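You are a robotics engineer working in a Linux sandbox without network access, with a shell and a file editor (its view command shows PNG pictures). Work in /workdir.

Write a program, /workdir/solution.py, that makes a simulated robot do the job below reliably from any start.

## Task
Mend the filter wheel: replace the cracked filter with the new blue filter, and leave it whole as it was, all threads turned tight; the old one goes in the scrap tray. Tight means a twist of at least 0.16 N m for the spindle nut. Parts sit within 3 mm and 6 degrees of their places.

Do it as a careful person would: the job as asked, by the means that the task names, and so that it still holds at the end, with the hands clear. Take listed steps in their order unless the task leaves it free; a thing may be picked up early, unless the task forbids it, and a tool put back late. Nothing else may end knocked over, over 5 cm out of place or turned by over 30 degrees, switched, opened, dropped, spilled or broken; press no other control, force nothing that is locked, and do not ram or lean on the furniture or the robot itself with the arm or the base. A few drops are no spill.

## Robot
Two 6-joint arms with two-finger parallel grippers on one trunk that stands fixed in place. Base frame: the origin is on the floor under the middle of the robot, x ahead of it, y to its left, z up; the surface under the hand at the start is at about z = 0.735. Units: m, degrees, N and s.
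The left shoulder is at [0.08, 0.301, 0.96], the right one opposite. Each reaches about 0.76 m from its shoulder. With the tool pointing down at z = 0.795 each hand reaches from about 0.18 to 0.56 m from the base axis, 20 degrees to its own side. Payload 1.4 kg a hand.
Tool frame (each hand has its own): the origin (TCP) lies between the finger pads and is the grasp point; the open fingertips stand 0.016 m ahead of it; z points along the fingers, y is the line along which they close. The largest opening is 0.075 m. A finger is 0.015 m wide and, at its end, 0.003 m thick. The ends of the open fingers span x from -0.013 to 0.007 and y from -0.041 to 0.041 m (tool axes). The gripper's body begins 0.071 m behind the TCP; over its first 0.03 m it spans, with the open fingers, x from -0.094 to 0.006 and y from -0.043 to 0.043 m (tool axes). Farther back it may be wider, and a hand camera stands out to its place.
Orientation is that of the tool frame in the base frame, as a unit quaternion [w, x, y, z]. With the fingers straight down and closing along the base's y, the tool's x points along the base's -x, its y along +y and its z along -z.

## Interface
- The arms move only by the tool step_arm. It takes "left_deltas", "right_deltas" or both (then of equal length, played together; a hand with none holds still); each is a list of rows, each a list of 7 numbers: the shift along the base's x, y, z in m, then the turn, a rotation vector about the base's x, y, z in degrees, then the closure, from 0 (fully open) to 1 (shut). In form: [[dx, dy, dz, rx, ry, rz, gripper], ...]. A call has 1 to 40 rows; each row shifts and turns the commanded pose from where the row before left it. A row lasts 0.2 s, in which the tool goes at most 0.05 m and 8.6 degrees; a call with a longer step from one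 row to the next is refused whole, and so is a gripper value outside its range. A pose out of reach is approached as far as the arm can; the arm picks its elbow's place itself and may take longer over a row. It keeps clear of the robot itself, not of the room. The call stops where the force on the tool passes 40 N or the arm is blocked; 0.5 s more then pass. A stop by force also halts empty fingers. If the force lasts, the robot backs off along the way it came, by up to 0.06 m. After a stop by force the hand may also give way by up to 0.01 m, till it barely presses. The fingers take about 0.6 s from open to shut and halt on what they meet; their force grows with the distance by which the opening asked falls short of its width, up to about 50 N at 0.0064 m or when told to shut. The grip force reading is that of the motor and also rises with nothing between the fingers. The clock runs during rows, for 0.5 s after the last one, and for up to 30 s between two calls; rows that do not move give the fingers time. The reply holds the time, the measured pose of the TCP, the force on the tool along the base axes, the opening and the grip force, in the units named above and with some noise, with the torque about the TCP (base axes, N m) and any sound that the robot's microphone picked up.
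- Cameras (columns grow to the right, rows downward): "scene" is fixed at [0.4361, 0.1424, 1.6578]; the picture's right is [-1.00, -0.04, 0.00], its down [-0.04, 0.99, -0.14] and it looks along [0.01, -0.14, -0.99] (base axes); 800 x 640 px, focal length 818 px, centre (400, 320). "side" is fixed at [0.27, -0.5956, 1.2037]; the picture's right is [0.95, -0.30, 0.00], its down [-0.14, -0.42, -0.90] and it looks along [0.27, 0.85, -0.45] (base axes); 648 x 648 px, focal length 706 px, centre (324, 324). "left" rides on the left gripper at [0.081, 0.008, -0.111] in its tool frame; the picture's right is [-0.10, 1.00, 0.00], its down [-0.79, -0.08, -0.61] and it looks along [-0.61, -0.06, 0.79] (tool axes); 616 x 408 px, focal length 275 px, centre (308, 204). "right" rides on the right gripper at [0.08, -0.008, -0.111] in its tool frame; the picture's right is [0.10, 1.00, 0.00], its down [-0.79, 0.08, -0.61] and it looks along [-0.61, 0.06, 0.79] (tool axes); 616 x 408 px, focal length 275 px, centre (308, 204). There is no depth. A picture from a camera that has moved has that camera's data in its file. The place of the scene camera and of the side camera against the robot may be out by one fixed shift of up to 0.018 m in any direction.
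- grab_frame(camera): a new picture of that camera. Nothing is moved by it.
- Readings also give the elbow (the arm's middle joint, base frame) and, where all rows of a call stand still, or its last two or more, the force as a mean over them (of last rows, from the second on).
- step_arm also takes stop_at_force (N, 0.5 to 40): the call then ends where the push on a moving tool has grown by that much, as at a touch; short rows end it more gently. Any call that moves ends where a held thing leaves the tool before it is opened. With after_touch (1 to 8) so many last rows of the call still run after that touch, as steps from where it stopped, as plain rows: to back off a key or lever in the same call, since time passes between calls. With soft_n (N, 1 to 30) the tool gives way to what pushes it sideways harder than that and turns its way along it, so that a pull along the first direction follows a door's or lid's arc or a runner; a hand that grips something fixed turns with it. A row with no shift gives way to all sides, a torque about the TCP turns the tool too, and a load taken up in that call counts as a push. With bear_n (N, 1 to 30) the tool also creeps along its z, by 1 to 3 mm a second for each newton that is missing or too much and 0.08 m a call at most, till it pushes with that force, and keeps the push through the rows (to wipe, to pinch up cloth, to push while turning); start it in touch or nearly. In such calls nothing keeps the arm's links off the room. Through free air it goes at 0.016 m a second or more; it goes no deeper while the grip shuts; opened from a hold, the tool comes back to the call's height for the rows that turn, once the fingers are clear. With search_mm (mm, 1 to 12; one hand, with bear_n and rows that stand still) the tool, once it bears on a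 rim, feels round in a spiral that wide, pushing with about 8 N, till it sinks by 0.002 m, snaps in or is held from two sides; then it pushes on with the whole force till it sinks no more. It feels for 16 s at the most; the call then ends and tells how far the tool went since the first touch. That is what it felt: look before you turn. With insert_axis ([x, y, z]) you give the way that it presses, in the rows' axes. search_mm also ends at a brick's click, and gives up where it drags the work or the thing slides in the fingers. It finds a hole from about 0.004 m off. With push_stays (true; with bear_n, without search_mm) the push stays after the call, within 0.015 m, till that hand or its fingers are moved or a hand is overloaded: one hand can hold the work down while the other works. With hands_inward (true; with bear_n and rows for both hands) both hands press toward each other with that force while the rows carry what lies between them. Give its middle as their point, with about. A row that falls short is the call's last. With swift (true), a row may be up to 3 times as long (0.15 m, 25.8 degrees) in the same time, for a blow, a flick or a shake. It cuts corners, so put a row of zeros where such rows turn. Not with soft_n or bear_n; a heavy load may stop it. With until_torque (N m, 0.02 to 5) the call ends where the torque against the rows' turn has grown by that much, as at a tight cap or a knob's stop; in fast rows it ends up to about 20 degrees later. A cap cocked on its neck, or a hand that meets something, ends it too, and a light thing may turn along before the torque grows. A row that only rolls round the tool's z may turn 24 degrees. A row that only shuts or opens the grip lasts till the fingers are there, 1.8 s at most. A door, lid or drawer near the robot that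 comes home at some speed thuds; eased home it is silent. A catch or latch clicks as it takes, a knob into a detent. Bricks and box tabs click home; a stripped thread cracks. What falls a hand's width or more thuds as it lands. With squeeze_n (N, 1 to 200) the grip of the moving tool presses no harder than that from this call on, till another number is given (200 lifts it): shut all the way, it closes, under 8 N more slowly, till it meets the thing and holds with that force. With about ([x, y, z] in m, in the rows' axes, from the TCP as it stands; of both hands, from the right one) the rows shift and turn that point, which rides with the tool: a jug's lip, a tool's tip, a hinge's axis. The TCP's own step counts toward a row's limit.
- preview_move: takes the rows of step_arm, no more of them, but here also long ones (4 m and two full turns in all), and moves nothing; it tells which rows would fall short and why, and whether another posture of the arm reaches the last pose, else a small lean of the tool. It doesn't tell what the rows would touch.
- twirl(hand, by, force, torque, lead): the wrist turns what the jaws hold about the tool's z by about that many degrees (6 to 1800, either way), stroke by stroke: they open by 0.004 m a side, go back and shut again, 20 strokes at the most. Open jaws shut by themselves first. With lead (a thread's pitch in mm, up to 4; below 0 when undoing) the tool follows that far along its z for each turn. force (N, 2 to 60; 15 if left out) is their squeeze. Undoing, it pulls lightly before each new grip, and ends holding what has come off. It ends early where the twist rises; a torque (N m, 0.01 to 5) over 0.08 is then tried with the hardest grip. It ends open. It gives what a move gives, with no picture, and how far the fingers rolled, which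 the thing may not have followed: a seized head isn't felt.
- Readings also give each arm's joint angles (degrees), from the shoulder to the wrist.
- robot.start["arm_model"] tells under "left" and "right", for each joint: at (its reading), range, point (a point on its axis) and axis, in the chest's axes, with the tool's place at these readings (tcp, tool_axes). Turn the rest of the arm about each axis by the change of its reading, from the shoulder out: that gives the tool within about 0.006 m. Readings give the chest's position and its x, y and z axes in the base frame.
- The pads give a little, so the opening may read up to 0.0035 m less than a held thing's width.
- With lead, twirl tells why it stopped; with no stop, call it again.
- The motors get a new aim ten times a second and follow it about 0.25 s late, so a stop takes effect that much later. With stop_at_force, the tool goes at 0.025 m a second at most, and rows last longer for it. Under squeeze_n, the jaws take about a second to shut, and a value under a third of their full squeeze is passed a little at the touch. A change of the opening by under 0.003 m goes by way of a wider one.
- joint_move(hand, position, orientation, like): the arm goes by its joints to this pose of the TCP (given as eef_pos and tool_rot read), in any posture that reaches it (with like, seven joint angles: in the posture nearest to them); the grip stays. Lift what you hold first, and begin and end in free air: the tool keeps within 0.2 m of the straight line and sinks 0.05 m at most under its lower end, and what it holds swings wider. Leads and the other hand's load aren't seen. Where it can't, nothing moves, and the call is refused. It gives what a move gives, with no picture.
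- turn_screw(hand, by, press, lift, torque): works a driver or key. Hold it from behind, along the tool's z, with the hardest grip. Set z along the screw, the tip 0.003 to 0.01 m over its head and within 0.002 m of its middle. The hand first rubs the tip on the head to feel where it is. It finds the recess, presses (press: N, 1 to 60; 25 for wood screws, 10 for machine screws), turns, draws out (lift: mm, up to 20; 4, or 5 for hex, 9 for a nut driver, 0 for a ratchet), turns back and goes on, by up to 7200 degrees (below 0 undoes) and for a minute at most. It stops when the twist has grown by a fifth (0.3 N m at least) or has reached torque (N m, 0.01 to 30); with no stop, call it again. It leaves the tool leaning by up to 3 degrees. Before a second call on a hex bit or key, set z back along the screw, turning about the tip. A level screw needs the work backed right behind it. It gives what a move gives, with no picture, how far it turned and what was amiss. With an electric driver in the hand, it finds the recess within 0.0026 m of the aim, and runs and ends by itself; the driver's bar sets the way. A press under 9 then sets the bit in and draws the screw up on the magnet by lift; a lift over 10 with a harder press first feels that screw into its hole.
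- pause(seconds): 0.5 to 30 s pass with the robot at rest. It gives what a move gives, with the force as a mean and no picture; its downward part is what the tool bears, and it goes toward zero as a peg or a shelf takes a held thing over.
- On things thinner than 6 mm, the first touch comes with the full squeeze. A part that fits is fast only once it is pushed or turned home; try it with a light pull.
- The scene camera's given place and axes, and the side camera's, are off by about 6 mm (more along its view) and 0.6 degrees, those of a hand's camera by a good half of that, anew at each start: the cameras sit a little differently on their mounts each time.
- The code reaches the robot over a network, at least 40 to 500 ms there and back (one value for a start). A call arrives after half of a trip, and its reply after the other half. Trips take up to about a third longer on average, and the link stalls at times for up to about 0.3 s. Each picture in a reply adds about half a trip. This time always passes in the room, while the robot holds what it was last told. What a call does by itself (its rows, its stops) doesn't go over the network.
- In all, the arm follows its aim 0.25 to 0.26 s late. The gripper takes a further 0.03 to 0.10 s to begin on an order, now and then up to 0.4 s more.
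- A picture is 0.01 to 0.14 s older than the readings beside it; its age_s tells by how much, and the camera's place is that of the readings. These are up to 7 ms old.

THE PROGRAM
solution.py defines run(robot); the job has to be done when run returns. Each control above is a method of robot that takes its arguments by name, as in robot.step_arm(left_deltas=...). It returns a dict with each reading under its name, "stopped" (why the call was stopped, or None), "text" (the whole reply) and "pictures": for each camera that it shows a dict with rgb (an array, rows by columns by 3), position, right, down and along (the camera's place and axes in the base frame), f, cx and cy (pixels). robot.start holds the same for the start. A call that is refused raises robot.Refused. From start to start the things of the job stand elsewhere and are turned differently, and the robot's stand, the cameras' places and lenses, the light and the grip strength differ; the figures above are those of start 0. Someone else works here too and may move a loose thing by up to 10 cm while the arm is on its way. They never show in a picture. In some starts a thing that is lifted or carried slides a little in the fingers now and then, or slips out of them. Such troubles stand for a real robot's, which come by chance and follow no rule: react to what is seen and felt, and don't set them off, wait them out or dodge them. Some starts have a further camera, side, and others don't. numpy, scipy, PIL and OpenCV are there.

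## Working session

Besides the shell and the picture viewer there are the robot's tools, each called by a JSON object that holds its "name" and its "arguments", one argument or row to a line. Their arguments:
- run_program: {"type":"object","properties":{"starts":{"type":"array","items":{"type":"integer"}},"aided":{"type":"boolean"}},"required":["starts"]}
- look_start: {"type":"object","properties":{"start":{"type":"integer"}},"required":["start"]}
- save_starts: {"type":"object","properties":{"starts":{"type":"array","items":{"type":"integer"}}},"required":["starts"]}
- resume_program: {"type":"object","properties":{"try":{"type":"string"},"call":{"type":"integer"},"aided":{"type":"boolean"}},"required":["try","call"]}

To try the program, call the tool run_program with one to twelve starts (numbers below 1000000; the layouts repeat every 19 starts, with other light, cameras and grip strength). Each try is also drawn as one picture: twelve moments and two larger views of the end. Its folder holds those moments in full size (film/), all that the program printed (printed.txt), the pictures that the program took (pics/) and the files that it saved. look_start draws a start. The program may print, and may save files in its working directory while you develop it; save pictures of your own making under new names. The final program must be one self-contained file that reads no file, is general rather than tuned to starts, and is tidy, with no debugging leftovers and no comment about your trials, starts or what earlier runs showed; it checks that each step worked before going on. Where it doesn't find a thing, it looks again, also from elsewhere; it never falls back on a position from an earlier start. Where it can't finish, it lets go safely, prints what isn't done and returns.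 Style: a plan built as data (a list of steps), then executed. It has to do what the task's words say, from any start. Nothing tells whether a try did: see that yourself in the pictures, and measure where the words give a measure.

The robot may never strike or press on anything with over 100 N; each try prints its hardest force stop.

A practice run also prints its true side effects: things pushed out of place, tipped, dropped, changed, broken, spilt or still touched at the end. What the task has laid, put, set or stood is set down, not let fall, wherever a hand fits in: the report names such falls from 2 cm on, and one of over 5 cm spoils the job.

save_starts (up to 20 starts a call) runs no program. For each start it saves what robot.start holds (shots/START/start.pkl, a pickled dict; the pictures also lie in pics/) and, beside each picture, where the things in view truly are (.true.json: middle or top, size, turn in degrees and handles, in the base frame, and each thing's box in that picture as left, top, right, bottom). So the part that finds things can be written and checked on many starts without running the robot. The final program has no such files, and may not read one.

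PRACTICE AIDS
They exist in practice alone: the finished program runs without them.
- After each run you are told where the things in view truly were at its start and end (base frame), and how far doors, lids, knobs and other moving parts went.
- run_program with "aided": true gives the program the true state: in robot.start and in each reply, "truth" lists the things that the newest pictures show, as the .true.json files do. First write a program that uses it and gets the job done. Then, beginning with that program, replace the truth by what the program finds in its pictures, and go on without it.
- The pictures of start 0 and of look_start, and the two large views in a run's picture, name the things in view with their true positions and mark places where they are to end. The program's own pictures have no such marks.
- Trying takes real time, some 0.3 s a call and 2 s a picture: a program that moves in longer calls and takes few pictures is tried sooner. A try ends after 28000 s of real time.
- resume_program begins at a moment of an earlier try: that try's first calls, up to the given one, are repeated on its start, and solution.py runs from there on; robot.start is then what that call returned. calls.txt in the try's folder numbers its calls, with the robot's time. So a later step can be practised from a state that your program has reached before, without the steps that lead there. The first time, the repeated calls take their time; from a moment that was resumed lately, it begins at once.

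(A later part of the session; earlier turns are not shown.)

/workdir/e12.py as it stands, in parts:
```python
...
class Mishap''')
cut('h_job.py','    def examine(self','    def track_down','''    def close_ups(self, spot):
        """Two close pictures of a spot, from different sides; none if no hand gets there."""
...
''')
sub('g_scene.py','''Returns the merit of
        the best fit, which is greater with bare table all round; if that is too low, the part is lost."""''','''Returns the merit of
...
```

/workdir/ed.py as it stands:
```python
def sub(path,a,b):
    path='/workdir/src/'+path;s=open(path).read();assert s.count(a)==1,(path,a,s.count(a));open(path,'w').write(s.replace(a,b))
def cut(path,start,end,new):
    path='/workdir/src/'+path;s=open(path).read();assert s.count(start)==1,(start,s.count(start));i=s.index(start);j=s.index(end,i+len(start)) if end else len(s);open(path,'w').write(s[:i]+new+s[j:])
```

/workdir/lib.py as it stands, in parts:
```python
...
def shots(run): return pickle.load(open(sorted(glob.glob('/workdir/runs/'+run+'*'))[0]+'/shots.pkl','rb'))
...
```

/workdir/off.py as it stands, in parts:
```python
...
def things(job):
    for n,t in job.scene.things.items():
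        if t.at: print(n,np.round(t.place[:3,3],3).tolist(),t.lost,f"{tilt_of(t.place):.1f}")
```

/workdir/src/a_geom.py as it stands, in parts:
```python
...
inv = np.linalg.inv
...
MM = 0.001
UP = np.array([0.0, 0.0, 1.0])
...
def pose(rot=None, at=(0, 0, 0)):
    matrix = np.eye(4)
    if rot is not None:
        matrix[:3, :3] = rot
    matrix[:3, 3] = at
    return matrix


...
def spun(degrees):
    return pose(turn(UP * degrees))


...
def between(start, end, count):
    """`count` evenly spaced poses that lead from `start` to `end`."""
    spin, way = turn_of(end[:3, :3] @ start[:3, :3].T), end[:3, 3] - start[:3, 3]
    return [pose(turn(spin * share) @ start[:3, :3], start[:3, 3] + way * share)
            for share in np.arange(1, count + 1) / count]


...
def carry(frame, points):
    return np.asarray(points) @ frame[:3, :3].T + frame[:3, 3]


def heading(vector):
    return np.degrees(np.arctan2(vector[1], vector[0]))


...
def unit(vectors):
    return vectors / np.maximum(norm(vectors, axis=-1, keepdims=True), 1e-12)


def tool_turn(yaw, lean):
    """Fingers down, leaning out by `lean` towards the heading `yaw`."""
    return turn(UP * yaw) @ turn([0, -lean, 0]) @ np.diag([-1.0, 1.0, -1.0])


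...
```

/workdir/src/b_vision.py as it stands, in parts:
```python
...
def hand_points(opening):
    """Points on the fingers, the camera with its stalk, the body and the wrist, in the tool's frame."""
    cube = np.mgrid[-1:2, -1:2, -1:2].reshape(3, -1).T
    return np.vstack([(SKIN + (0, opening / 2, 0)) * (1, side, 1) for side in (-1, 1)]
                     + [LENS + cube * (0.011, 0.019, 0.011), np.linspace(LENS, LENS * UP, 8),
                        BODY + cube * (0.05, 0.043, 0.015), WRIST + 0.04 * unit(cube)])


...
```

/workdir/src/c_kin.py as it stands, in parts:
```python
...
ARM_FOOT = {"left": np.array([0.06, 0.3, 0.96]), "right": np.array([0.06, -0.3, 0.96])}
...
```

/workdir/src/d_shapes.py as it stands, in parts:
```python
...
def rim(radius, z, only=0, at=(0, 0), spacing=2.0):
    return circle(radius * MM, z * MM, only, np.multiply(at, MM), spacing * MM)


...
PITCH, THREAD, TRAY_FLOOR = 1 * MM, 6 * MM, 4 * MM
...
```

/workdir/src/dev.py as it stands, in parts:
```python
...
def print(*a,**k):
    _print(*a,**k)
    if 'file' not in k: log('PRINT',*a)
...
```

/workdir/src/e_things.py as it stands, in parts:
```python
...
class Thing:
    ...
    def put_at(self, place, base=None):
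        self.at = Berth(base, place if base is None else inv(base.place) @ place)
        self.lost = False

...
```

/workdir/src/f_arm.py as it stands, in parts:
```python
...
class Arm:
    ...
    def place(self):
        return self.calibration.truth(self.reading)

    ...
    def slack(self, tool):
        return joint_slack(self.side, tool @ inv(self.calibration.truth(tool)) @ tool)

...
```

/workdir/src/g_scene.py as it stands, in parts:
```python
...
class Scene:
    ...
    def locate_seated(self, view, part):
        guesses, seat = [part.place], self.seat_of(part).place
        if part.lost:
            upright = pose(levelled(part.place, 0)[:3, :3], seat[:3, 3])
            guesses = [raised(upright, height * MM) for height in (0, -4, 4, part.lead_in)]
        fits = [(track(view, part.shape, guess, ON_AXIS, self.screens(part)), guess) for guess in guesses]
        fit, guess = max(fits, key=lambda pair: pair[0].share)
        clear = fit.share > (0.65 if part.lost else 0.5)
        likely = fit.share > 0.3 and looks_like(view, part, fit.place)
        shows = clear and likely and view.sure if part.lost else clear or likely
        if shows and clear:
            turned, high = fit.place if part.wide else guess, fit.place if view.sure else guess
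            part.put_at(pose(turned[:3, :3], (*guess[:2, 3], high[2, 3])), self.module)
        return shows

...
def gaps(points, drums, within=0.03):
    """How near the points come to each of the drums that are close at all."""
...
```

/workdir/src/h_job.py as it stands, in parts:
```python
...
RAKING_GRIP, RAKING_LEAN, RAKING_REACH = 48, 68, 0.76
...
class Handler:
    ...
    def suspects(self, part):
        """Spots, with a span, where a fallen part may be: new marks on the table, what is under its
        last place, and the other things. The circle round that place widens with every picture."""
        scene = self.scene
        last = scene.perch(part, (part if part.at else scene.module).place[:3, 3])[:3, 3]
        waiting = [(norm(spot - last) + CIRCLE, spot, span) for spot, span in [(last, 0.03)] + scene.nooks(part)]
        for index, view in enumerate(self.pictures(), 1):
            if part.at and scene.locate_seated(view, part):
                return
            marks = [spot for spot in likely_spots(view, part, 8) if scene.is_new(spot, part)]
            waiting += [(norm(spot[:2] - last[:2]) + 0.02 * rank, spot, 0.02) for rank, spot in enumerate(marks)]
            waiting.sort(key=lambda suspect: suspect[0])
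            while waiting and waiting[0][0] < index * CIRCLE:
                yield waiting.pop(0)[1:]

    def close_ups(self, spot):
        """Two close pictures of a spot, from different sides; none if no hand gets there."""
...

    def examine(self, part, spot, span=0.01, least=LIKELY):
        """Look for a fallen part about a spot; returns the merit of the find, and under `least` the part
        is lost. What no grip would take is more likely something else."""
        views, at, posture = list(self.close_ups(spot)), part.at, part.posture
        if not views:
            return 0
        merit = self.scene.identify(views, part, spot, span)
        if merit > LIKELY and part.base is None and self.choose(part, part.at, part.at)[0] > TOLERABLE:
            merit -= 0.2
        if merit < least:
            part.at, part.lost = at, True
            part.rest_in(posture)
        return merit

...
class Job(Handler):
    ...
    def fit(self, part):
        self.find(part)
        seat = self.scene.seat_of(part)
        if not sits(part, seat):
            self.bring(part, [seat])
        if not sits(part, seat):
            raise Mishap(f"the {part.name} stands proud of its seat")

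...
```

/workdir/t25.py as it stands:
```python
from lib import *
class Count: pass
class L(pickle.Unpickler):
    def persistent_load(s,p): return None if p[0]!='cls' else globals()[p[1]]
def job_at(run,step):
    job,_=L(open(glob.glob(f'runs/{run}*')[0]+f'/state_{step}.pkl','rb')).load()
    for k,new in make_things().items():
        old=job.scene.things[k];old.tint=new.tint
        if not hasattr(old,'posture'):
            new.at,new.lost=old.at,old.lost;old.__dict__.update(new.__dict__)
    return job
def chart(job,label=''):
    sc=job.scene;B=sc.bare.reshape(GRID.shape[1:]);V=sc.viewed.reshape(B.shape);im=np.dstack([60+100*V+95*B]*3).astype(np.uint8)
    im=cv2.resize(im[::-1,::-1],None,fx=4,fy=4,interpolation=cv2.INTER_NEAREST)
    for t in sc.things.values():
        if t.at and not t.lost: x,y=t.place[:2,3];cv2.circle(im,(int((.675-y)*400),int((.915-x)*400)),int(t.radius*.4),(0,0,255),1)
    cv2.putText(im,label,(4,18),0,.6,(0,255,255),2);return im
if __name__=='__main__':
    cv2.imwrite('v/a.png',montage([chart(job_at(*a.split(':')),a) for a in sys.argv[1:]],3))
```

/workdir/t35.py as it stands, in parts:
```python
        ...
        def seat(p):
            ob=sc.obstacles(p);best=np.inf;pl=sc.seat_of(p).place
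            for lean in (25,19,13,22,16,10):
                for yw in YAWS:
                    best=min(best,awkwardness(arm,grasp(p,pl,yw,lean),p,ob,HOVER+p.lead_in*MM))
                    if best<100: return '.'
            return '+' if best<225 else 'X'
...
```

{"name": "run_program", "arguments": {
  "starts": [322,324,342,343,344,345,346,347,348,349],
  "aided": true
}}

```text
start 322: the program ran to its end; ended at 1386 s after 950 calls; force stops 0; side effects: none; picture: runs/056_start322/film.png
truly, at the start (base frame, m): filter module middle [0.457, 0.169, 0.786], turned -85.0 degrees; blue filter middle [0.535, -0.04, 0.744], turned 107.0 degrees; baffle ring middle [0.412, 0.165, 0.786], turned -85.0 degrees; teal filter middle [0.438, 0.128, 0.776], turned -85.0 degrees; baffle ring middle [0.438, 0.128, 0.786], turned -85.0 degrees; green filter middle [0.483, 0.132, 0.776], turned -85.0 degrees; baffle ring middle [0.483, 0.132, 0.786], turned -85.0 degrees; yellow filter middle [0.502, 0.173, 0.776], turned -85.0 degrees; baffle ring middle [0.502, 0.173, 0.786], turned -85.0 degrees; red filter middle [0.476, 0.21, 0.776], turned -85.0 degrees; baffle ring middle [0.476, 0.21, 0.786], turned -85.0 degrees; purple filter middle [0.431, 0.206, 0.776], turned -85.0 degrees; baffle ring middle [0.431, 0.206, 0.786], turned -85.0 degrees; wheel cover middle [0.457, 0.169, 0.801], turned -85.0 degrees; belt pulley middle [0.457, 0.169, 0.818], turned -85.0 degrees; spindle nut middle [0.457, 0.169, 0.834], turned -85.0 degrees
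truly, at the end (base frame, m): filter module middle [0.457, 0.169, 0.786], turned -85.0 degrees; blue filter middle [0.412, 0.165, 0.776], turned 107.0 degrees; baffle ring middle [0.412, 0.165, 0.786], turned -156.0 degrees; teal filter middle [0.438, 0.128, 0.776], turned -85.0 degrees; baffle ring middle [0.438, 0.128, 0.786], turned -85.0 degrees; green filter middle [0.482, 0.132, 0.776], turned -85.0 degrees; baffle ring middle [0.482, 0.132, 0.786], turned -85.0 degrees; yellow filter middle [0.502, 0.173, 0.776], turned -85.0 degrees; baffle ring middle [0.501, 0.173, 0.786], turned -85.0 degrees; red filter middle [0.476, 0.21, 0.776], turned -85.0 degrees; baffle ring middle [0.476, 0.209, 0.786], turned -85.0 degrees; purple filter middle [0.431, 0.206, 0.776], turned -85.0 degrees; baffle ring middle [0.431, 0.205, 0.786], turned -85.0 degrees; wheel cover middle [0.457, 0.168, 0.801], turned -85.0 degrees; belt pulley middle [0.457, 0.169, 0.818], turned -74.0 degrees; spindle nut middle [0.457, 0.169, 0.834], turned 25.0 degrees
DROP spindle nut at [386.26 296.39  71.23] rel [-57.38 143.25  71.23]
set aside spindle nut: the spindle nut slipped out of the fingers
rescue ends spindle nut False [383.54 297.77   0.5 ] None [([0.395, 0.312, 0.744], 0)]
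set aside belt pulley: the belt pulley slipped out of the fingers
rescue ends belt pulley False [352.85 381.48   0.29] None [([0.363, 0.393, 0.742], 0)]
DROP baffle ring at [326.63 266.91  76.3 ] rel [-117.01  113.78   76.3 ]
set aside baffle ring: the baffle ring slipped out of the fingers
rescue ends baffle ring False [337.21 266.64  -0.62] None [([0.349, 0.281, 0.743], 0)]
DROP baffle ring at [382.64 179.42  76.54] rel [-61.    26.29  76.54]
fit baffle ring: the baffle ring slipped out of the fingers
rescue ends baffle ring False [303.08 205.78  -0.97] None [([0.316, 0.221, 0.743], 0)]
tilted []
Done t=1385 calls=950 pics=230

start 324: the program ran to its end; ended at 1362 s after 1066 calls; force stops 0; side effects: none; picture: runs/056_start324/film.png
truly, at the start (base frame, m): filter module middle [0.514, 0.092, 0.786], turned -55.0 degrees; blue filter middle [0.579, -0.062, 0.744], turned -6.0 degrees; baffle ring middle [0.477, 0.066, 0.786], turned -55.0 degrees; teal filter middle [0.518, 0.047, 0.776], turned -55.0 degrees; baffle ring middle [0.518, 0.047, 0.786], turned -55.0 degrees; green filter middle [0.555, 0.072, 0.776], turned -55.0 degrees; baffle ring middle [0.555, 0.072, 0.786], turned -55.0 degrees; yellow filter middle [0.551, 0.117, 0.776], turned -55.0 degrees; baffle ring middle [0.551, 0.117, 0.786], turned -55.0 degrees; red filter middle [0.51, 0.136, 0.776], turned -55.0 degrees; baffle ring middle [0.51, 0.136, 0.786], turned -55.0 degrees; purple filter middle [0.473, 0.111, 0.776], turned -55.0 degrees; baffle ring middle [0.473, 0.111, 0.786], turned -55.0 degrees; wheel cover middle [0.514, 0.092, 0.801], turned -55.0 degrees; belt pulley middle [0.514, 0.092, 0.818], turned -55.0 degrees; spindle nut middle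 [0.514, 0.092, 0.834], turned -55.0 degrees
truly, at the end (base frame, m): filter module middle [0.514, 0.092, 0.786], turned -55.0 degrees; blue filter middle [0.477, 0.066, 0.776], turned -4.0 degrees; baffle ring middle [0.477, 0.066, 0.786], turned -102.0 degrees; teal filter middle [0.518, 0.047, 0.776], turned -55.0 degrees; baffle ring middle [0.518, 0.047, 0.786], turned -55.0 degrees; green filter middle [0.555, 0.072, 0.776], turned -55.0 degrees; baffle ring middle [0.554, 0.073, 0.786], turned -55.0 degrees; yellow filter middle [0.551, 0.117, 0.776], turned -55.0 degrees; baffle ring middle [0.55, 0.117, 0.786], turned -55.0 degrees; red filter middle [0.51, 0.136, 0.776], turned -55.0 degrees; baffle ring middle [0.51, 0.136, 0.786], turned -55.0 degrees; purple filter middle [0.473, 0.111, 0.776], turned -55.0 degrees; baffle ring middle [0.474, 0.111, 0.786], turned -56.0 degrees; wheel cover middle [0.514, 0.092, 0.801], turned -175.0 degrees; belt pulley middle [0.514, 0.091, 0.818], turned -49.0 degrees; spindle nut middle [0.514, 0.092, 0.834], turned 37.0 degrees
DROP spindle nut at [376.3  335.84  54.93] rel [-147.52  223.04   54.93]
set aside spindle nut: the spindle nut slipped out of the fingers
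rescue ends spindle nut False [376.27 335.29  -2.09] None [([0.364, 0.314, 0.744], 0)]
set aside wheel cover: the wheel cover slipped out of the fingers
rescue ends wheel cover False [485.76 263.82  -0.06] None [([0.475, 0.241, 0.745], 0)]
DROP baffle ring at [458.06 212.33  86.45] rel [-65.76  99.53  86.45]
fit baffle ring: the baffle ring slipped out of the fingers
rescue ends baffle ring False [407.52 409.54  -0.86] None [([0.396, 0.384, 0.743], 0)]
DROP spindle nut at [416.97 276.12  50.81] rel [-106.84  163.31   50.81]
fit spindle nut: the spindle nut slipped out of the fingers
rescue ends spindle nut False [417.75 275.37  -2.26] None [([0.407, 0.253, 0.744], 0)]
tilted []
Done t=1362 calls=1066 pics=260

start 342: the program ran to its end; ended at 1614 s after 1181 calls; force stops 0; side effects: none; picture: runs/056_start342/film.png
truly, at the start (base frame, m): filter module middle [0.49, 0.202, 0.786], turned -94.0 degrees; blue filter middle [0.583, 0.045, 0.744], turned -150.0 degrees; baffle ring middle [0.445, 0.205, 0.786], turned -94.0 degrees; teal filter middle [0.465, 0.165, 0.776], turned -94.0 degrees; baffle ring middle [0.465, 0.165, 0.786], turned -94.0 degrees; green filter middle [0.51, 0.162, 0.776], turned -94.0 degrees; baffle ring middle [0.51, 0.162, 0.786], turned -94.0 degrees; yellow filter middle [0.535, 0.199, 0.776], turned -94.0 degrees; baffle ring middle [0.535, 0.199, 0.786], turned -94.0 degrees; red filter middle [0.515, 0.239, 0.776], turned -94.0 degrees; baffle ring middle [0.515, 0.239, 0.786], turned -94.0 degrees; purple filter middle [0.47, 0.242, 0.776], turned -94.0 degrees; baffle ring middle [0.47, 0.242, 0.786], turned -94.0 degrees; wheel cover middle [0.49, 0.202, 0.801], turned -94.0 degrees; belt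 pulley middle [0.49, 0.202, 0.818], turned -94.0 degrees; spindle nut middle [0.49, 0.202, 0.834], turned -94.0 degrees
truly, at the end (base frame, m): filter module middle [0.49, 0.202, 0.786], turned -94.0 degrees; blue filter middle [0.445, 0.205, 0.776], turned -151.0 degrees; baffle ring middle [0.444, 0.204, 0.786], turned -107.0 degrees; teal filter middle [0.465, 0.164, 0.776], turned -93.0 degrees; baffle ring middle [0.466, 0.164, 0.786], turned -93.0 degrees; green filter middle [0.51, 0.162, 0.776], turned -94.0 degrees; baffle ring middle [0.51, 0.162, 0.786], turned -94.0 degrees; yellow filter middle [0.535, 0.199, 0.776], turned -94.0 degrees; baffle ring middle [0.535, 0.199, 0.786], turned -94.0 degrees; red filter middle [0.515, 0.239, 0.776], turned -94.0 degrees; baffle ring middle [0.514, 0.239, 0.786], turned -93.0 degrees; purple filter middle [0.47, 0.242, 0.776], turned -94.0 degrees; baffle ring middle [0.469, 0.242, 0.786], turned -93.0 degrees; wheel cover middle [0.49, 0.201, 0.801], turned -92.0 degrees; belt pulley middle [0.49, 0.201, 0.818], turned -92.0 degrees; spindle nut middle [0.49, 0.202, 0.834], turned -156.0 degrees
DROP spindle nut at [368.13 377.29  66.36] rel [-121.16  153.68   66.36]
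set aside spindle nut: the spindle nut slipped out of the fingers
rescue ends spindle nut False [366.72 376.98  -0.6 ] None [([0.366, 0.354, 0.744], 0)]
DROP baffle ring at [440.63 263.15  85.83] rel [-48.65  39.53  85.83]
set aside baffle ring: the baffle ring slipped out of the fingers
rescue ends baffle ring False [314.09 171.6    0.33] None [([0.316, 0.151, 0.743], 0)]
DROP spindle nut at [442.29 281.81  89.94] rel [-46.99  58.2   89.94]
fit spindle nut: the spindle nut slipped out of the fingers
rescue ends spindle nut False [431.79 294.25  22.27] None [([0.432, 0.273, 0.766], 180)]
fit spindle nut: the fingers do not get round the spindle nut
rescue ends spindle nut False [431.44 293.7   21.9 ] None [([0.432, 0.273, 0.766], 180)]
fit spindle nut: the fingers do not get round the spindle nut
rescue ends spindle nut False [337.96 360.98  -1.52] None [([0.338, 0.337, 0.744], 0)]
tilted []
Done t=1613 calls=1181 pics=302

start 343: the program ran to its end; ended at 1595 s after 1239 calls; force stops 0; side effects: none; picture: runs/056_start343/film.png
truly, at the start (base frame, m): filter module middle [0.514, 0.092, 0.786], turned -55.0 degrees; blue filter middle [0.579, -0.062, 0.744], turned -6.0 degrees; baffle ring middle [0.477, 0.066, 0.786], turned -55.0 degrees; teal filter middle [0.518, 0.047, 0.776], turned -55.0 degrees; baffle ring middle [0.518, 0.047, 0.786], turned -55.0 degrees; green filter middle [0.555, 0.072, 0.776], turned -55.0 degrees; baffle ring middle [0.555, 0.072, 0.786], turned -55.0 degrees; yellow filter middle [0.551, 0.117, 0.776], turned -55.0 degrees; baffle ring middle [0.551, 0.117, 0.786], turned -55.0 degrees; red filter middle [0.51, 0.136, 0.776], turned -55.0 degrees; baffle ring middle [0.51, 0.136, 0.786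], turned -55.0 degrees; purple filter middle [0.473, 0.111, 0.776], turned -55.0 degrees; baffle ring middle [0.473, 0.111, 0.786], turned -55.0 degrees; wheel cover middle [0.514, 0.092, 0.801], turned -55.0 degrees; belt pulley middle [0.514, 0.092, 0.818], turned -55.0 degrees; spindle nut middle [0.514, 0.092, 0.834], turned -55.0 degrees
truly, at the end (base frame, m): filter module middle [0.514, 0.092, 0.786], turned -55.0 degrees; blue filter middle [0.477, 0.066, 0.776], turned 5.0 degrees; baffle ring middle [0.477, 0.067, 0.786], turned 22.0 degrees; teal filter middle [0.518, 0.047, 0.776], turned -55.0 degrees; baffle ring middle [0.518, 0.047, 0.786], turned -55.0 degrees; green filter middle [0.555, 0.072, 0.776], turned -55.0 degrees; baffle ring middle [0.554, 0.072, 0.786], turned -55.0 degrees; yellow filter middle [0.551, 0.117, 0.776], turned -55.0 degrees; baffle ring middle [0.551, 0.117, 0.786], turned -55.0 degrees; red filter middle [0.51, 0.136, 0.776], turned -55.0 degrees; baffle ring middle [0.51, 0.136, 0.786], turned -55.0 degrees; purple filter middle [0.473, 0.111, 0.776], turned -55.0 degrees; baffle ring middle [0.474, 0.11, 0.786], turned -55.0 degrees; wheel cover middle [0.514, 0.091, 0.801], turned -55.0 degrees; belt pulley middle [0.513, 0.092, 0.818], turned -54.0 degrees; spindle nut middle [0.514, 0.092, 0.834], turned 121.0 degrees
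DROP spindle nut at [448.1  193.55  99.11] rel [-45.62  87.98  99.11]
set aside spindle nut: the spindle nut slipped out of the fingers
rescue ends spindle nut False [449.79 191.92  -0.03] None [([0.468, 0.18, 0.744], 0)]
DROP baffle ring at [364.6  320.82  85.58] rel [-129.12  215.25   85.58]
set aside baffle ring: the baffle ring slipped out of the fingers
rescue ends baffle ring False [365.29 319.75   0.12] None [([0.383, 0.303, 0.743], 0)]
fit new filter: the new filter does not go onto its seat
DROP spindle nut at [488.56 117.31 124.16] rel [ -5.16  11.73 124.16]
fit spindle nut: the spindle nut slipped out of the fingers
rescue ends spindle nut False [343.59 321.58   0.08] None [([0.363, 0.306, 0.744], 0)]
tilted []
Done t=1594 calls=1239 pics=306

start 344: the program ran to its end; ended at 1497 s after 988 calls; force stops 0; side effects: none; picture: runs/056_start344/film.png
truly, at the start (base frame, m): filter module middle [0.512, 0.176, 0.786], turned -125.0 degrees; blue filter middle [0.564, -0.073, 0.744], turned 121.0 degrees; baffle ring middle [0.476, 0.202, 0.786], turned -125.0 degrees; teal filter middle [0.472, 0.157, 0.776], turned -125.0 degrees; baffle ring middle [0.472, 0.157, 0.786], turned -125.0 degrees; green filter middle [0.509, 0.132, 0.776], turned -125.0 degrees; baffle ring middle [0.509, 0.132, 0.786], turned -125.0 degrees; yellow filter middle [0.549, 0.151, 0.776], turned -125.0 degrees; baffle ring middle [0.549, 0.151, 0.786], turned -125.0 degrees; red filter middle [0.553, 0.195, 0.776], turned -125.0 degrees; baffle ring middle [0.553, 0.195, 0.786], turned -125.0 degrees; purple filter middle [0.516, 0.221, 0.776], turned -125.0 degrees; baffle ring middle [0.516, 0.221, 0.786], turned -125.0 degrees; wheel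 cover middle [0.512, 0.176, 0.801], turned -125.0 degrees; belt pulley middle [0.512, 0.176, 0.818], turned -125.0 degrees; spindle nut middle [0.512, 0.176, 0.834], turned -125.0 degrees
truly, at the end (base frame, m): filter module middle [0.512, 0.176, 0.786], turned -125.0 degrees; blue filter middle [0.475, 0.203, 0.776], turned 120.0 degrees; baffle ring middle [0.475, 0.202, 0.786], turned -125.0 degrees; teal filter middle [0.472, 0.157, 0.776], turned -125.0 degrees; baffle ring middle [0.472, 0.157, 0.786], turned -125.0 degrees; green filter middle [0.509, 0.132, 0.776], turned -125.0 degrees; baffle ring middle [0.509, 0.132, 0.786], turned -125.0 degrees; yellow filter middle [0.549, 0.151, 0.776], turned -125.0 degrees; baffle ring middle [0.549, 0.151, 0.786], turned -125.0 degrees; red filter middle [0.553, 0.195, 0.776], turned -125.0 degrees; baffle ring middle [0.553, 0.195, 0.786], turned -125.0 degrees; purple filter middle [0.516, 0.221, 0.776], turned -125.0 degrees; baffle ring middle [0.516, 0.221, 0.786], turned -125.0 degrees; wheel cover middle [0.513, 0.177, 0.801], turned -125.0 degrees; belt pulley middle [0.512, 0.176, 0.818], turned -125.0 degrees; spindle nut middle [0.512, 0.176, 0.834], turned -132.0 degrees
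DROP baffle ring at [333.25 282.48  46.96] rel [-164.79   91.42   46.96]
set aside baffle ring: the baffle ring slipped out of the fingers
rescue ends baffle ring False [325.76 265.02   0.72] None [([0.34, 0.251, 0.743], 0)]
DROP baffle ring at [363.77 252.1   35.33] rel [-134.27   61.03   35.33]
fit baffle ring: the baffle ring slipped out of the fingers
rescue ends baffle ring False [419.71 308.     1.05] None [([0.434, 0.293, 0.743], 0)]
DROP spindle nut at [425.26 282.88  72.02] rel [-72.78  91.82  72.02]
fit spindle nut: the spindle nut slipped out of the fingers
rescue ends spindle nut False [424.75 282.05   1.35] None [([0.439, 0.268, 0.744], 0)]
tilted []
Done t=1496 calls=988 pics=263

start 345: the program ran to its end; ended at 1646 s after 954 calls; force stops 0; side effects: none; picture: runs/056_start345/film.png
truly, at the start (base frame, m): filter module middle [0.531, 0.198, 0.786], turned -142.0 degrees; blue filter middle [0.496, -0.033, 0.744], turned -43.0 degrees; baffle ring middle [0.503, 0.233, 0.786], turned -142.0 degrees; teal filter middle [0.486, 0.191, 0.776], turned -142.0 degrees; baffle ring middle [0.486, 0.191, 0.786], turned -142.0 degrees; green filter middle [0.514, 0.156, 0.776], turned -142.0 degrees; baffle ring middle [0.514, 0.156, 0.786], turned -142.0 degrees; yellow filter middle [0.559, 0.162, 0.776], turned -142.0 degrees; baffle ring middle [0.559, 0.162, 0.786], turned -142.0 degrees; red filter middle [0.575, 0.204, 0.776], turned -142.0 degrees; baffle ring middle [0.575, 0.204, 0.786], turned -142.0 degrees; purple filter middle [0.548, 0.239, 0.776], turned -142.0 degrees; baffle ring middle [0.548, 0.239, 0.786], turned -142.0 degrees; wheel cover middle [0.531, 0.198, 0.801], turned -142.0 degrees; belt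 pulley middle [0.531, 0.198, 0.818], turned -142.0 degrees; spindle nut middle [0.531, 0.198, 0.834], turned -142.0 degrees
truly, at the end (base frame, m): filter module middle [0.531, 0.198, 0.786], turned -142.0 degrees; blue filter middle [0.504, 0.233, 0.776], turned -43.0 degrees; baffle ring middle [0.504, 0.234, 0.786], turned -122.0 degrees; teal filter middle [0.486, 0.191, 0.776], turned -142.0 degrees; baffle ring middle [0.487, 0.191, 0.786], turned -142.0 degrees; green filter middle [0.514, 0.156, 0.776], turned -142.0 degrees; baffle ring middle [0.515, 0.156, 0.786], turned -142.0 degrees; yellow filter middle [0.559, 0.162, 0.776], turned -142.0 degrees; baffle ring middle [0.559, 0.162, 0.786], turned -142.0 degrees; red filter middle [0.575, 0.204, 0.776], turned -142.0 degrees; baffle ring middle [0.575, 0.204, 0.786], turned -142.0 degrees; purple filter middle [0.547, 0.239, 0.776], turned -142.0 degrees; baffle ring middle [0.548, 0.239, 0.786], turned -142.0 degrees; wheel cover middle [0.531, 0.197, 0.801], turned -143.0 degrees; belt pulley middle [0.531, 0.198, 0.818], turned -141.0 degrees; spindle nut middle [0.531, 0.198, 0.834], turned -33.0 degrees
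DROP baffle ring at [441.63 292.64  62.07] rel [-93.06 109.79  62.07]
set aside baffle ring: the baffle ring slipped out of the fingers
rescue ends baffle ring False [440.15 291.82   0.33] None [([0.436, 0.305, 0.743], 0)]
scrap cracked filter: the cracked filter slipped out of the fingers
rescue ends cracked filter False [316.55   4.9    4.41] None []
DROP baffle ring at [467.46 259.24  57.26] rel [-67.22  76.39  57.26]
fit baffle ring: the baffle ring slipped out of the fingers
rescue ends baffle ring False [464.38 251.75   0.94] None [([0.461, 0.266, 0.743], 0)]
DROP spindle nut at [360.3  358.79  19.56] rel [-174.38  175.94   19.56]
fit spindle nut: the spindle nut slipped out of the fingers
rescue ends spindle nut False [360.66 358.15  -0.12] None [([0.357, 0.372, 0.744], 0)]
tilted []
Done t=1645 calls=954 pics=255

start 346: the program ran to its end; ended at 1307 s after 886 calls; force stops 0; side effects: none; picture: runs/056_start346/film.png
truly, at the start (base frame, m): filter module middle [0.539, 0.208, 0.786], turned -97.0 degrees; blue filter middle [0.534, 0.041, 0.744], turned 63.0 degrees; baffle ring middle [0.494, 0.214, 0.786], turned -97.0 degrees; teal filter middle [0.511, 0.172, 0.776], turned -97.0 degrees; baffle ring middle [0.511, 0.172, 0.786], turned -97.0 degrees; green filter middle [0.556, 0.166, 0.776], turned -97.0 degrees; baffle ring middle [0.556, 0.166, 0.786], turned -97.0 degrees; yellow filter middle [0.583, 0.202, 0.776], turned -97.0 degrees; baffle ring middle [0.583, 0.202, 0.786], turned -97.0 degrees; red filter middle [0.566, 0.244, 0.776], turned -97.0 degrees; baffle ring middle [0.566, 0.244, 0.786], turned -97.0 degrees; purple filter middle [0.521, 0.249, 0.776], turned -97.0 degrees; baffle ring middle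 [0.521, 0.249, 0.786], turned -97.0 degrees; wheel cover middle [0.539, 0.208, 0.801], turned -97.0 degrees; belt pulley middle [0.539, 0.208, 0.818], turned -97.0 degrees; spindle nut middle [0.539, 0.208, 0.834], turned -97.0 degrees
truly, at the end (base frame, m): filter module middle [0.539, 0.208, 0.786], turned -97.0 degrees; blue filter middle [0.494, 0.214, 0.776], turned 62.0 degrees; baffle ring middle [0.494, 0.213, 0.786], turned -98.0 degrees; teal filter middle [0.511, 0.172, 0.776], turned -97.0 degrees; baffle ring middle [0.511, 0.173, 0.786], turned -97.0 degrees; green filter middle [0.556, 0.166, 0.776], turned -97.0 degrees; baffle ring middle [0.556, 0.167, 0.786], turned -97.0 degrees; yellow filter middle [0.583, 0.202, 0.776], turned -97.0 degrees; baffle ring middle [0.583, 0.203, 0.786], turned -97.0 degrees; red filter middle [0.566, 0.244, 0.776], turned -97.0 degrees; baffle ring middle [0.565, 0.243, 0.786], turned -97.0 degrees; purple filter middle [0.521, 0.249, 0.776], turned -97.0 degrees; baffle ring middle [0.521, 0.249, 0.786], turned -97.0 degrees; wheel cover middle [0.539, 0.208, 0.801], turned -97.0 degrees; belt pulley middle [0.539, 0.208, 0.818], turned -51.0 degrees; spindle nut middle [0.539, 0.208, 0.834], turned 78.0 degrees
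DROP spindle nut at [490.13 232.63 108.79] rel [-33.72  35.11 108.79]
set aside spindle nut: the spindle nut slipped out of the fingers
rescue ends spindle nut False [361.41 360.27  -1.67] None [([0.377, 0.37, 0.744], 0)]
DROP baffle ring at [381.71 260.86  56.28] rel [-142.14   63.34   56.28]
set aside baffle ring: the baffle ring slipped out of the fingers
rescue ends baffle ring False [377.96 263.44   0.83] None [([0.394, 0.273, 0.743], 0)]
scrap cracked filter: the cracked filter slipped out of the fingers
rescue ends cracked filter False [379.54 -21.57   0.54] None []
DROP baffle ring at [413.08 241.98  46.31] rel [-110.77   44.46   46.31]
fit baffle ring: the baffle ring slipped out of the fingers
rescue ends baffle ring False [415.2  241.73   0.74] None [([0.431, 0.252, 0.743], 0)]
tilted []
Done t=1306 calls=886 pics=227

start 347: the program ran to its end; ended at 2317 s after 1506 calls; force stops 0; side effects: none; picture: runs/056_start347/film.png
truly, at the start (base frame, m): filter module middle [0.541, 0.162, 0.786], turned -86.0 degrees; blue filter middle [0.76, 0.084, 0.744], turned 83.0 degrees; baffle ring middle [0.496, 0.159, 0.786], turned -86.0 degrees; teal filter middle [0.521, 0.121, 0.776], turned -86.0 degrees; baffle ring middle [0.521, 0.121, 0.786], turned -86.0 degrees; green filter middle [0.566, 0.124, 0.776], turned -86.0 degrees; baffle ring middle [0.566, 0.124, 0.786], turned -86.0 degrees; yellow filter middle [0.586, 0.165, 0.776], turned -86.0 degrees; baffle ring middle [0.586, 0.165, 0.786], turned -86.0 degrees; red filter middle [0.561, 0.202, 0.776], turned -86.0 degrees; baffle ring middle [0.561, 0.202, 0.786], turned -86.0 degrees; purple filter middle [0.516, 0.199, 0.776], turned -86.0 degrees; baffle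 ring middle [0.516, 0.199, 0.786], turned -86.0 degrees; wheel cover middle [0.541, 0.162, 0.801], turned -86.0 degrees; belt pulley middle [0.541, 0.162, 0.818], turned -86.0 degrees; spindle nut middle [0.541, 0.162, 0.834], turned -86.0 degrees
truly, at the end (base frame, m): filter module middle [0.541, 0.162, 0.786], turned -86.0 degrees; blue filter middle [0.496, 0.158, 0.776], turned 88.0 degrees; baffle ring middle [0.496, 0.158, 0.786], turned 124.0 degrees; teal filter middle [0.521, 0.121, 0.776], turned -86.0 degrees; baffle ring middle [0.521, 0.122, 0.786], turned -86.0 degrees; green filter middle [0.566, 0.124, 0.776], turned -86.0 degrees; baffle ring middle [0.566, 0.125, 0.786], turned -86.0 degrees; yellow filter middle [0.586, 0.165, 0.776], turned -86.0 degrees; baffle ring middle [0.586, 0.165, 0.786], turned -86.0 degrees; red filter middle [0.561, 0.202, 0.776], turned -86.0 degrees; baffle ring middle [0.561, 0.201, 0.786], turned -86.0 degrees; purple filter middle [0.516, 0.199, 0.776], turned -86.0 degrees; baffle ring middle [0.516, 0.199, 0.786], turned -84.0 degrees; wheel cover middle [0.542, 0.162, 0.801], turned -26.0 degrees; belt pulley middle [0.542, 0.162, 0.818], turned -52.0 degrees; spindle nut middle [0.541, 0.162, 0.834], turned -10.0 degrees
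DROP baffle ring at [400.32 298.12  75.04] rel [-143.83  150.51   75.04]
set aside baffle ring: the baffle ring slipped out of the fingers
rescue ends baffle ring False [303.54 128.53   2.84] None [([0.298, 0.145, 0.743], 0)]
fit new filter: there is no room to rake the new filter in
fit new filter: there is no room to rake the new filter in
fit new filter: there is no room to rake the new filter in
fit new filter: the wheel cover met no table
fit new filter: there is no room to rake the new filter in
fit new filter: the wheel cover slipped out of the fingers
rescue ends wheel cover False [357.17 -58.72   3.81] None [([0.358, -0.039, 0.745], 0)]
fit new filter: there is no room to rake the new filter in
DROP baffle ring at [385.58 135.3   44.54] rel [-158.57  -12.31   44.54]
fit baffle ring: the baffle ring slipped out of the fingers
rescue ends baffle ring False [381.08 135.69   0.16] None [([0.378, 0.154, 0.743], 0)]
DROP spindle nut at [357.92 362.42  19.61] rel [-186.23  214.81   19.61]
fit spindle nut: the spindle nut slipped out of the fingers
rescue ends spindle nut False [359.02 360.75   2.67] None [([0.353, 0.371, 0.744], 0)]
tilted []
Done t=2316 calls=1506 pics=343

start 348: the program ran to its end; ended at 1305 s after 1047 calls; force stops 0; side effects: none; picture: runs/056_start348/film.png
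truly, at the start (base frame, m): filter module middle [0.545, 0.126, 0.786], turned -77.0 degrees; blue filter middle [0.541, -0.026, 0.744], turned 30.0 degrees; baffle ring middle [0.501, 0.116, 0.786], turned -77.0 degrees; teal filter middle [0.532, 0.083, 0.776], turned -77.0 degrees; baffle ring middle [0.532, 0.083, 0.786], turned -77.0 degrees; green filter middle [0.576, 0.093, 0.776], turned -77.0 degrees; baffle ring middle [0.576, 0.093, 0.786], turned -77.0 degrees; yellow filter middle [0.589, 0.136, 0.776], turned -77.0 degrees; baffle ring middle [0.589, 0.136, 0.786], turned -77.0 degrees; red filter middle [0.558, 0.169, 0.776], turned -77.0 degrees; baffle ring middle [0.558, 0.169, 0.786], turned -77.0 degrees; purple filter middle [0.515, 0.159, 0.776], turned -77.0 degrees; baffle ring middle [0.515, 0.159, 0.786], turned -77.0 degrees; wheel cover middle [0.545, 0.126, 0.801], turned -77.0 degrees; belt pulley middle [0.545, 0.126, 0.818], turned -77.0 degrees; spindle nut middle [0.545, 0.126, 0.834], turned -77.0 degrees
truly, at the end (base frame, m): filter module middle [0.545, 0.126, 0.786], turned -77.0 degrees; blue filter middle [0.502, 0.116, 0.776], turned -11.0 degrees; baffle ring middle [0.474, 0.165, 0.77], turned -65.0 degrees; teal filter middle [0.532, 0.083, 0.776], turned -77.0 degrees; baffle ring middle [0.533, 0.083, 0.786], turned -77.0 degrees; green filter middle [0.576, 0.093, 0.776], turned -77.0 degrees; baffle ring middle [0.576, 0.093, 0.786], turned -77.0 degrees; yellow filter middle [0.589, 0.136, 0.776], turned -77.0 degrees; baffle ring middle [0.589, 0.136, 0.786], turned -77.0 degrees; red filter middle [0.558, 0.169, 0.776], turned -77.0 degrees; baffle ring middle [0.558, 0.169, 0.786], turned -77.0 degrees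; purple filter middle [0.515, 0.158, 0.776], turned -77.0 degrees; baffle ring middle [0.515, 0.158, 0.786], turned -77.0 degrees; wheel cover middle [0.545, 0.126, 0.801], turned -77.0 degrees; belt pulley middle [0.546, 0.126, 0.818], turned -69.0 degrees; spindle nut middle [0.545, 0.126, 0.834], turned 7.0 degrees
DROP baffle ring at [416.46 259.7   75.15] rel [-126.46  143.6    75.15]
set aside baffle ring: the baffle ring slipped out of the fingers
rescue ends baffle ring False [499.23 105.35  32.63] module []
set aside baffle ring: the baffle ring is not where it was
set aside baffle ring: the baffle ring is not where it was
set aside baffle ring: the baffle ring is not where it was
set aside baffle ring: the baffle ring is not where it was
DROP baffle ring at [471.28 156.11  75.9 ] rel [-71.65  40.02  75.9 ]
fit baffle ring: the baffle ring slipped out of the fingers
rescue ends baffle ring False [499.23 105.35  32.76] module [([0.475, 0.165, 0.77], 19)]
DROP spindle nut at [361.03 361.84  17.53] rel [-181.89  245.75   17.53]
fit spindle nut: the spindle nut slipped out of the fingers
rescue ends spindle nut False [364.76 361.83  -1.55] None [([0.369, 0.372, 0.744], 0)]
tilted [('baffle ring', 19)]
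Done t=1305 calls=1047 pics=265

start 349: the program ran to its end; ended at 1077 s after 859 calls; force stops 0; side effects: none; picture: runs/056_start349/film.png
truly, at the start (base frame, m): filter module middle [0.528, 0.209, 0.786], turned -24.0 degrees; blue filter middle [0.381, 0.11, 0.744], turned 146.0 degrees; baffle ring middle [0.51, 0.167, 0.786], turned -24.0 degrees; teal filter middle [0.555, 0.172, 0.776], turned -24.0 degrees; baffle ring middle [0.555, 0.172, 0.786], turned -24.0 degrees; green filter middle [0.573, 0.213, 0.776], turned -24.0 degrees; baffle ring middle [0.573, 0.213, 0.786], turned -24.0 degrees; yellow filter middle [0.547, 0.25, 0.776], turned -24.0 degrees; baffle ring middle [0.547, 0.25, 0.786], turned -24.0 degrees; red filter middle [0.502, 0.245, 0.776], turned -24.0 degrees; baffle ring middle [0.502, 0.245, 0.786], turned -24.0 degrees; purple filter middle [0.484, 0.204, 0.776], turned -24.0 degrees; baffle ring middle [0.484, 0.204, 0.786], turned -24.0 degrees; wheel cover middle [0.528, 0.209, 0.801], turned -24.0 degrees; belt pulley middle [0.528, 0.209, 0.818], turned -24.0 degrees; spindle nut middle [0.528, 0.209, 0.834], turned -24.0 degrees
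truly, at the end (base frame, m): filter module middle [0.528, 0.208, 0.786], turned -24.0 degrees; blue filter middle [0.51, 0.168, 0.776], turned 146.0 degrees; baffle ring middle [0.51, 0.168, 0.786], turned -100.0 degrees; teal filter middle [0.555, 0.172, 0.776], turned -24.0 degrees; baffle ring middle [0.555, 0.173, 0.786], turned -24.0 degrees; green filter middle [0.573, 0.214, 0.776], turned -24.0 degrees; baffle ring middle [0.573, 0.213, 0.786], turned -24.0 degrees; yellow filter middle [0.547, 0.25, 0.776], turned -24.0 degrees; baffle ring middle [0.546, 0.249, 0.786], turned -24.0 degrees; red filter middle [0.502, 0.245, 0.776], turned -24.0 degrees; baffle ring middle [0.502, 0.244, 0.786], turned -24.0 degrees; purple filter middle [0.484, 0.204, 0.776], turned -24.0 degrees; baffle ring middle [0.484, 0.204, 0.786], turned -24.0 degrees; wheel cover middle [0.529, 0.208, 0.801], turned -24.0 degrees; belt pulley middle [0.528, 0.208, 0.818], turned -26.0 degrees; spindle nut middle [0.528, 0.208, 0.834], turned 89.0 degrees
DROP spindle nut at [493.1  242.35 108.02] rel [-39.01  34.08 108.02]
set aside spindle nut: the spindle nut slipped out of the fingers
rescue ends spindle nut False [360.93 359.29  -0.6 ] None [([0.356, 0.359, 0.744], 0)]
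DROP baffle ring at [473.49 196.15  84.95] rel [-58.62 -12.11  84.95]
set aside baffle ring: the baffle ring slipped out of the fingers
rescue ends baffle ring False [361.03 171.07   1.16] None [([0.358, 0.172, 0.743], 0)]
DROP baffle ring at [361.26 170.07  17.71] rel [-170.85  -38.19   17.71]
fit baffle ring: the baffle ring slipped out of the fingers
rescue ends baffle ring False [360.51 170.65   0.1 ] None [([0.357, 0.172, 0.743], 0)]
tilted []
Done t=1077 calls=859 pics=219
```

```bash
cd /workdir && grep -n -B8 "rescue ends baffle ring" runs/056_start348/log.txt | cut -c1-170 | head -20; echo; awk '/STEP 7/,/STEP 8/' runs/056_start347/log.txt | grep "PRINT\| rake \|take_hold\|new filter share" | cut -c1-150 | head -30
```

```text
539-       fit locate_seated share0.35 n24 d[-0.47 -0.53  5.31] turn[0.33 0.04 0.  ]
540-       fit locate_seated share0.35 n24 d[-0.58 -0.4   2.56] turn[0.24 0.04 0.  ]
541- 377 look#81 side pictures
542-       module share0.78 n330 tries3 d[15.69  2.64  6.32] turn[ 0.19 -0.02 -0.95]
543-       fit locate_seated share0.45 n24 d[-0.74  0.34 -3.66] turn[-0.06 -0.33  0.  ]
544-       fit locate_seated share0.78 n40 d[-0.34  0.04 -6.37] turn[ 1.36 -0.95  0.03]
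545-       fit locate_seated share0.45 n24 d[-0.14  0.15  4.35] turn[-0.6   0.09 -0.  ]
546-       fit locate_seated share0.47 n25 d[-0.16  0.12  1.39] turn[-0.57  0.08 -0.  ]
547:PRINT rescue ends baffle ring False [499.23 105.35  32.63] module []
--
890-       fit locate_seated share0.37 n25 d[-0.66 -0.61  5.48] turn[0.41 0.06 0.  ]
891-       fit locate_seated share0.38 n26 d[-0.68 -0.47  2.7 ] turn[0.35 0.06 0.  ]
892- 570 look#143 side pictures
893-       near share0.72 n302 d[ 0.49  0.49 -0.28] turn[-0.09 -0.05 -0.04]
894-       fit locate_seated share0.32 n17 d[-0.92  0.51  0.67] turn[-0.07 -0.38 -0.  ]
895-       fit locate_seated share0.75 n38 d[-0.52  0.13 -6.24] turn[ 1.36 -1.06  0.02]
896-       fit locate_seated share0.51 n27 d[-0.53  0.35  4.39] turn[-0.44 -0.06 -0.  ]
897-       fit locate_seated share0.47 n25 d[-0.38  0.23  1.42] turn[-0.38 -0.02 -0.  ]
898:PRINT rescue ends baffle ring False [499.23 105.35  32.76] module [([0.475, 0.165, 0.77], 19)]

 591 look#132 left take_hold
       fit take_hold share0.77 n243 d[ 0.4  -0.57  0.18] turn[ 0.19 -0.36 -0.43]
PRINT fit new filter: there is no room to rake the new filter in
 631 look#141 left take_hold
       fit take_hold share0.71 n225 d[0.28 0.52 0.15] turn[-0.95 -0.   -0.15]
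PRINT fit new filter: there is no room to rake the new filter in
 669 look#149 left take_hold
       fit take_hold share0.67 n214 d[-0.97 -0.97  0.14] turn[-0.93 -0.12  0.1 ]
PRINT fit new filter: there is no room to rake the new filter in
 709 look#158 left take_hold
       fit take_hold share0.72 n230 d[0.08 0.25 0.15] turn[-0.91 -0.04  0.02]
 712 t1084 l rake n1 cmd[ 3.34  0.34 -2.58] got[ 4.9  -0.01  6.18] at[ 191.83 -120.27   94.15] y72 l69 F[-8.5  2.3  2.9] Mz0.00 w37.3
PRINT fit new filter: the wheel cover met no table
 766 look#167 left take_hold
       fit take_hold share0.70 n225 d[ 0.14 -0.06  0.26] turn[-0.89 -0.06  0.14]
PRINT fit new filter: there is no room to rake the new filter in
 805 look#175 left take_hold
       fit take_hold share0.68 n217 d[0.89 0.09 0.58] turn[-0.93  0.08  0.08]
PRINT fit new filter: the wheel cover slipped out of the fingers
PRINT rescue ends wheel cover False [357.17 -58.72   3.81] None [([0.358, -0.039, 0.745], 0)]
 830 look#184 left take_hold
       fit take_hold share0.69 n219 d[0.44 0.31 0.13] turn[-0.91  0.04  0.18]
PRINT fit new filter: there is no room to rake the new filter in
 868 look#192 left take_hold
       fit take_hold share0.65 n210 d[-0.37 -0.57  0.05] turn[-0.86  0.1   0.04]
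 871 t1334 l rake n2 cmd[ 3.61  0.71 -4.61] got[4.12 1.07 1.18] at[ 190.55 -119.03   91.76] y72 l69 F[-11.7   4.2   1.6] Mz-0.02 w37.5
 888 t1359 l rake n38 cmd[-29.65 114.72   2.72] got[-26.59 116.54   6.38] at[164.01  -3.69  73.15] y73 l70 F[-5.7  1.2  0.3] Mz-0.03 w37.5
       new filter share0.79 n65 tries2 d[6.56 2.65 0.09] turn[-0.43 -0.34 -0.01]
 924 look#200 left take_hold
       fit take_hold share0.68 n216 d[-0.09 -0.28  0.15] turn[-1.03  0.02  0.12]
```

```bash
cd /workdir && cat > e13.py <<'E'
from ed import *
sub('g_scene.py','''        clear = fit.share > (0.65 if part.lost else 0.5)
''','''        sunk = view.sure and seat[2, 3] - fit.place[2, 3] > 4 * MM + THREAD * (part.name == "spindle nut")
        clear = fit.share > (0.65 if part.lost else 0.5) and not sunk
''')
sub('h_job.py','''            if part.at and scene.locate_seated(view, part):
                return
''','''            if part.at and scene.locate_seated(view, part) and self.truly_seated(part):
                return
''')
sub('h_job.py','''    def examine(self''','''    def truly_seated(self, part):
        """Whether a close picture bears out that a fallen part has dropped onto its seat."""
        part.lost = True
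        return any(self.scene.locate_seated(view, part) for view in self.close_ups(part.place[:3, 3]))

    def examine(self''')
E
python3 e13.py; cat > t54.py <<'E'
from t25 import *
job=job_at('056_start347',7);sc=job.scene;S=shots('056_start347');part=sc.things['new filter'];cover=sc.things['wheel cover'];arm=job.arms['left']
print(part.place[:3,3],sc.tray.place[:3,3],sc.module.place[:3,3])
for k in(133,142,150,159,168,193):
    s=S[k];cover.put_at(arm.place@inv(s['tool'])@s['places']['wheel cover'][0],arm);arm.opening=.037
    edge = carry(cover.at.local, rim(cover.radius, 4, spacing=4)[0])
    points, obstacles = np.vstack([hand_points(arm.opening), edge]), sc.obstacles(part)
    out = unit((part.place[:3, 3] - ARM_FOOT[arm.side]) * (1, 1, 0))
    for roll in (90, -90):
        hand = pose(tool_turn(heading(out), RAKING_LEAN)) @ spun(roll)
        way = unit((hand @ cover.at.local)[:3, 2] * (1, 1, 0))
        along, aside = unit(out - way * (out @ way)), unit(way - out * (out @ way))
        blade = min(carry(hand, edge), key=lambda point: point[2])
        beside = part.place[:3, 3] - blade - way * part.radius * MM - 0.022 * aside + 4 * MM * UP
        starts = [pose(at=beside - along * short * MM) @ hand for short in range(40)]
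        sl=np.array([arm.slack(t) for t in starts]);start=starts[min(np.argmax(sl>5),24)];length=.095
        path = between(start, pose(at=0.03 * aside) @ start, 8)
        path = [start] + path + between(path[-1], pose(at=length * way) @ path[-1], 24)
        print(k,s['places']['wheel cover'][1],roll,np.argmax(sl>5),sl[::8],[round(min(gaps(carry(tool, points), drums).min(initial=1) for tool in path[::4])*1e3,1) for drums in obstacles])
E
python3 t54.py | sed 's/np.float64//g'; awk '/STEP 7/,/STEP 8/' runs/056_start347/log.txt | sed -n '/^ 711 /,/PRINT/p' | cut -c1-130 | awk 'NR<4||NR%3==0'; sed -n '/^ 871 /,/^ 888 /p' runs/056_start347/log.txt | cut -c1-130 | tail -4
```

```text
[0.76 0.07 0.73] [ 0.56 -0.16  0.73] [0.54 0.15 0.73]
133 left 90 26 [-41.23 -21.69  -6.27   3.59   7.14] [(10.6), (0.9)]
133 left -90 27 [-42.81 -27.61  -8.14   2.64   7.01] [(9.6), (-0.8)]
142 left 90 28 [-43.28 -35.4  -10.28   0.66   6.34] [(12.6), (-0.1)]
142 left -90 25 [-41.54 -21.86  -5.85   4.3    7.45] [(9.5), (-0.2)]
150 left 90 27 [-42.29 -26.22  -8.22   2.16   6.75] [(11.8), (0.4)]
150 left -90 25 [-41.27 -20.84  -5.33   4.7    7.57] [(9.7), (-0.2)]
159 left 90 29 [-43.69 -37.35 -11.     0.22   6.23] [(13.7), (-0.3)]
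159 left -90 24 [-40.98 -19.8   -4.76   5.05   7.71] [(9.5), (0.1)]
168 left 90 29 [-44.07 -37.75 -11.95  -0.48   6.03] [(13.7), (-0.6)]
168 left -90 25 [-41.29 -20.94  -5.39   4.66   7.56] [(9.4), (0.1)]
193 left 90 27 [-42.24 -26.04  -8.17   2.18   6.75] [(12.1), (-0.2)]
193 left -90 24 [-40.45 -18.22  -3.94   5.25   7.86] [(9.9), (-0.1)]
 711 t1083 l travel n16 cmd[364.23  27.71  57.  ] got[356.57  44.59  45.78] at[ 186.93 -120.26   87.97] y71 l65 F[-0.7  0.3 -1.6] 
 712 t1084 l rake n1 cmd[ 3.34  0.34 -2.58] got[ 4.9  -0.01  6.18] at[ 191.83 -120.27   94.15] y72 l69 F[-8.5  2.3  2.9] Mz0.00 w3
 713 t1085 l feel n1 cmd[ 0.03 -0.01 -2.  ] got[-0.2   0.4  -1.29] at[ 191.63 -119.86   92.86] y72 l69 F[-1.1  0.3  0.2] Mz0.02 w3
 716 t1088 l feel n1 cmd[ 0.03 -0.01 -2.  ] got[-0.12  0.21 -1.7 ] at[ 192.08 -119.54   86.39] y72 l69 F[-2.5  1.2  0.4] Mz0.03 w3
 719 t1091 l feel n1 cmd[ 0.03 -0.01 -2.  ] got[ 0.03  0.53 -1.46] at[ 191.79 -119.82   79.69] y72 l69 F[-4.6  1.3  0. ] Mz0.02 w3
 722 t1095 l feel n1 cmd[ 0.03 -0.01 -2.  ] got[ 0.16 -0.19 -1.71] at[ 191.97 -119.88   72.98] y72 l69 F[-11.    4.2   3. ] Mz-0.0
 725 t1098 l feel n1 cmd[ 0.03 -0.01 -2.  ] got[-0.21 -0.2  -4.44] at[ 191.68 -119.35   66.49] y72 l69 F[-12.7   3.6   3.2] Mz-0.0
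PRINT fit new filter: the wheel cover met no table
 885 t1348 l feel n1 cmd[ 0.04 -0.01 -2.  ] got[ 1.03  0.17 -0.49] at[ 190.92 -119.45   66.38] y72 l69 F[-3.2  1.3  0.5] Mz-0.02 w
 886 t1350 l feel n1 cmd[ 0.04 -0.01 -2.  ] got[ 0.84 -0.34 -0.37] at[ 191.76 -119.8    66.01] y72 l69 F[-0.9  0.2  0.3] Mz0.00 w3
 887 t1351 l feel n1 cmd[-0.07  0.02  3.7 ] got[-1.15 -0.43  0.76] at[ 190.6  -120.23   66.77] y72 l69 F[-5.5  2.5 -0.6] Mz-0.04 w
 888 t1359 l rake n38 cmd[-29.65 114.72   2.72] got[-26.59 116.54   6.38] at[164.01  -3.69  73.15] y73 l70 F[-5.7  1.2  0.3] Mz-0.
```

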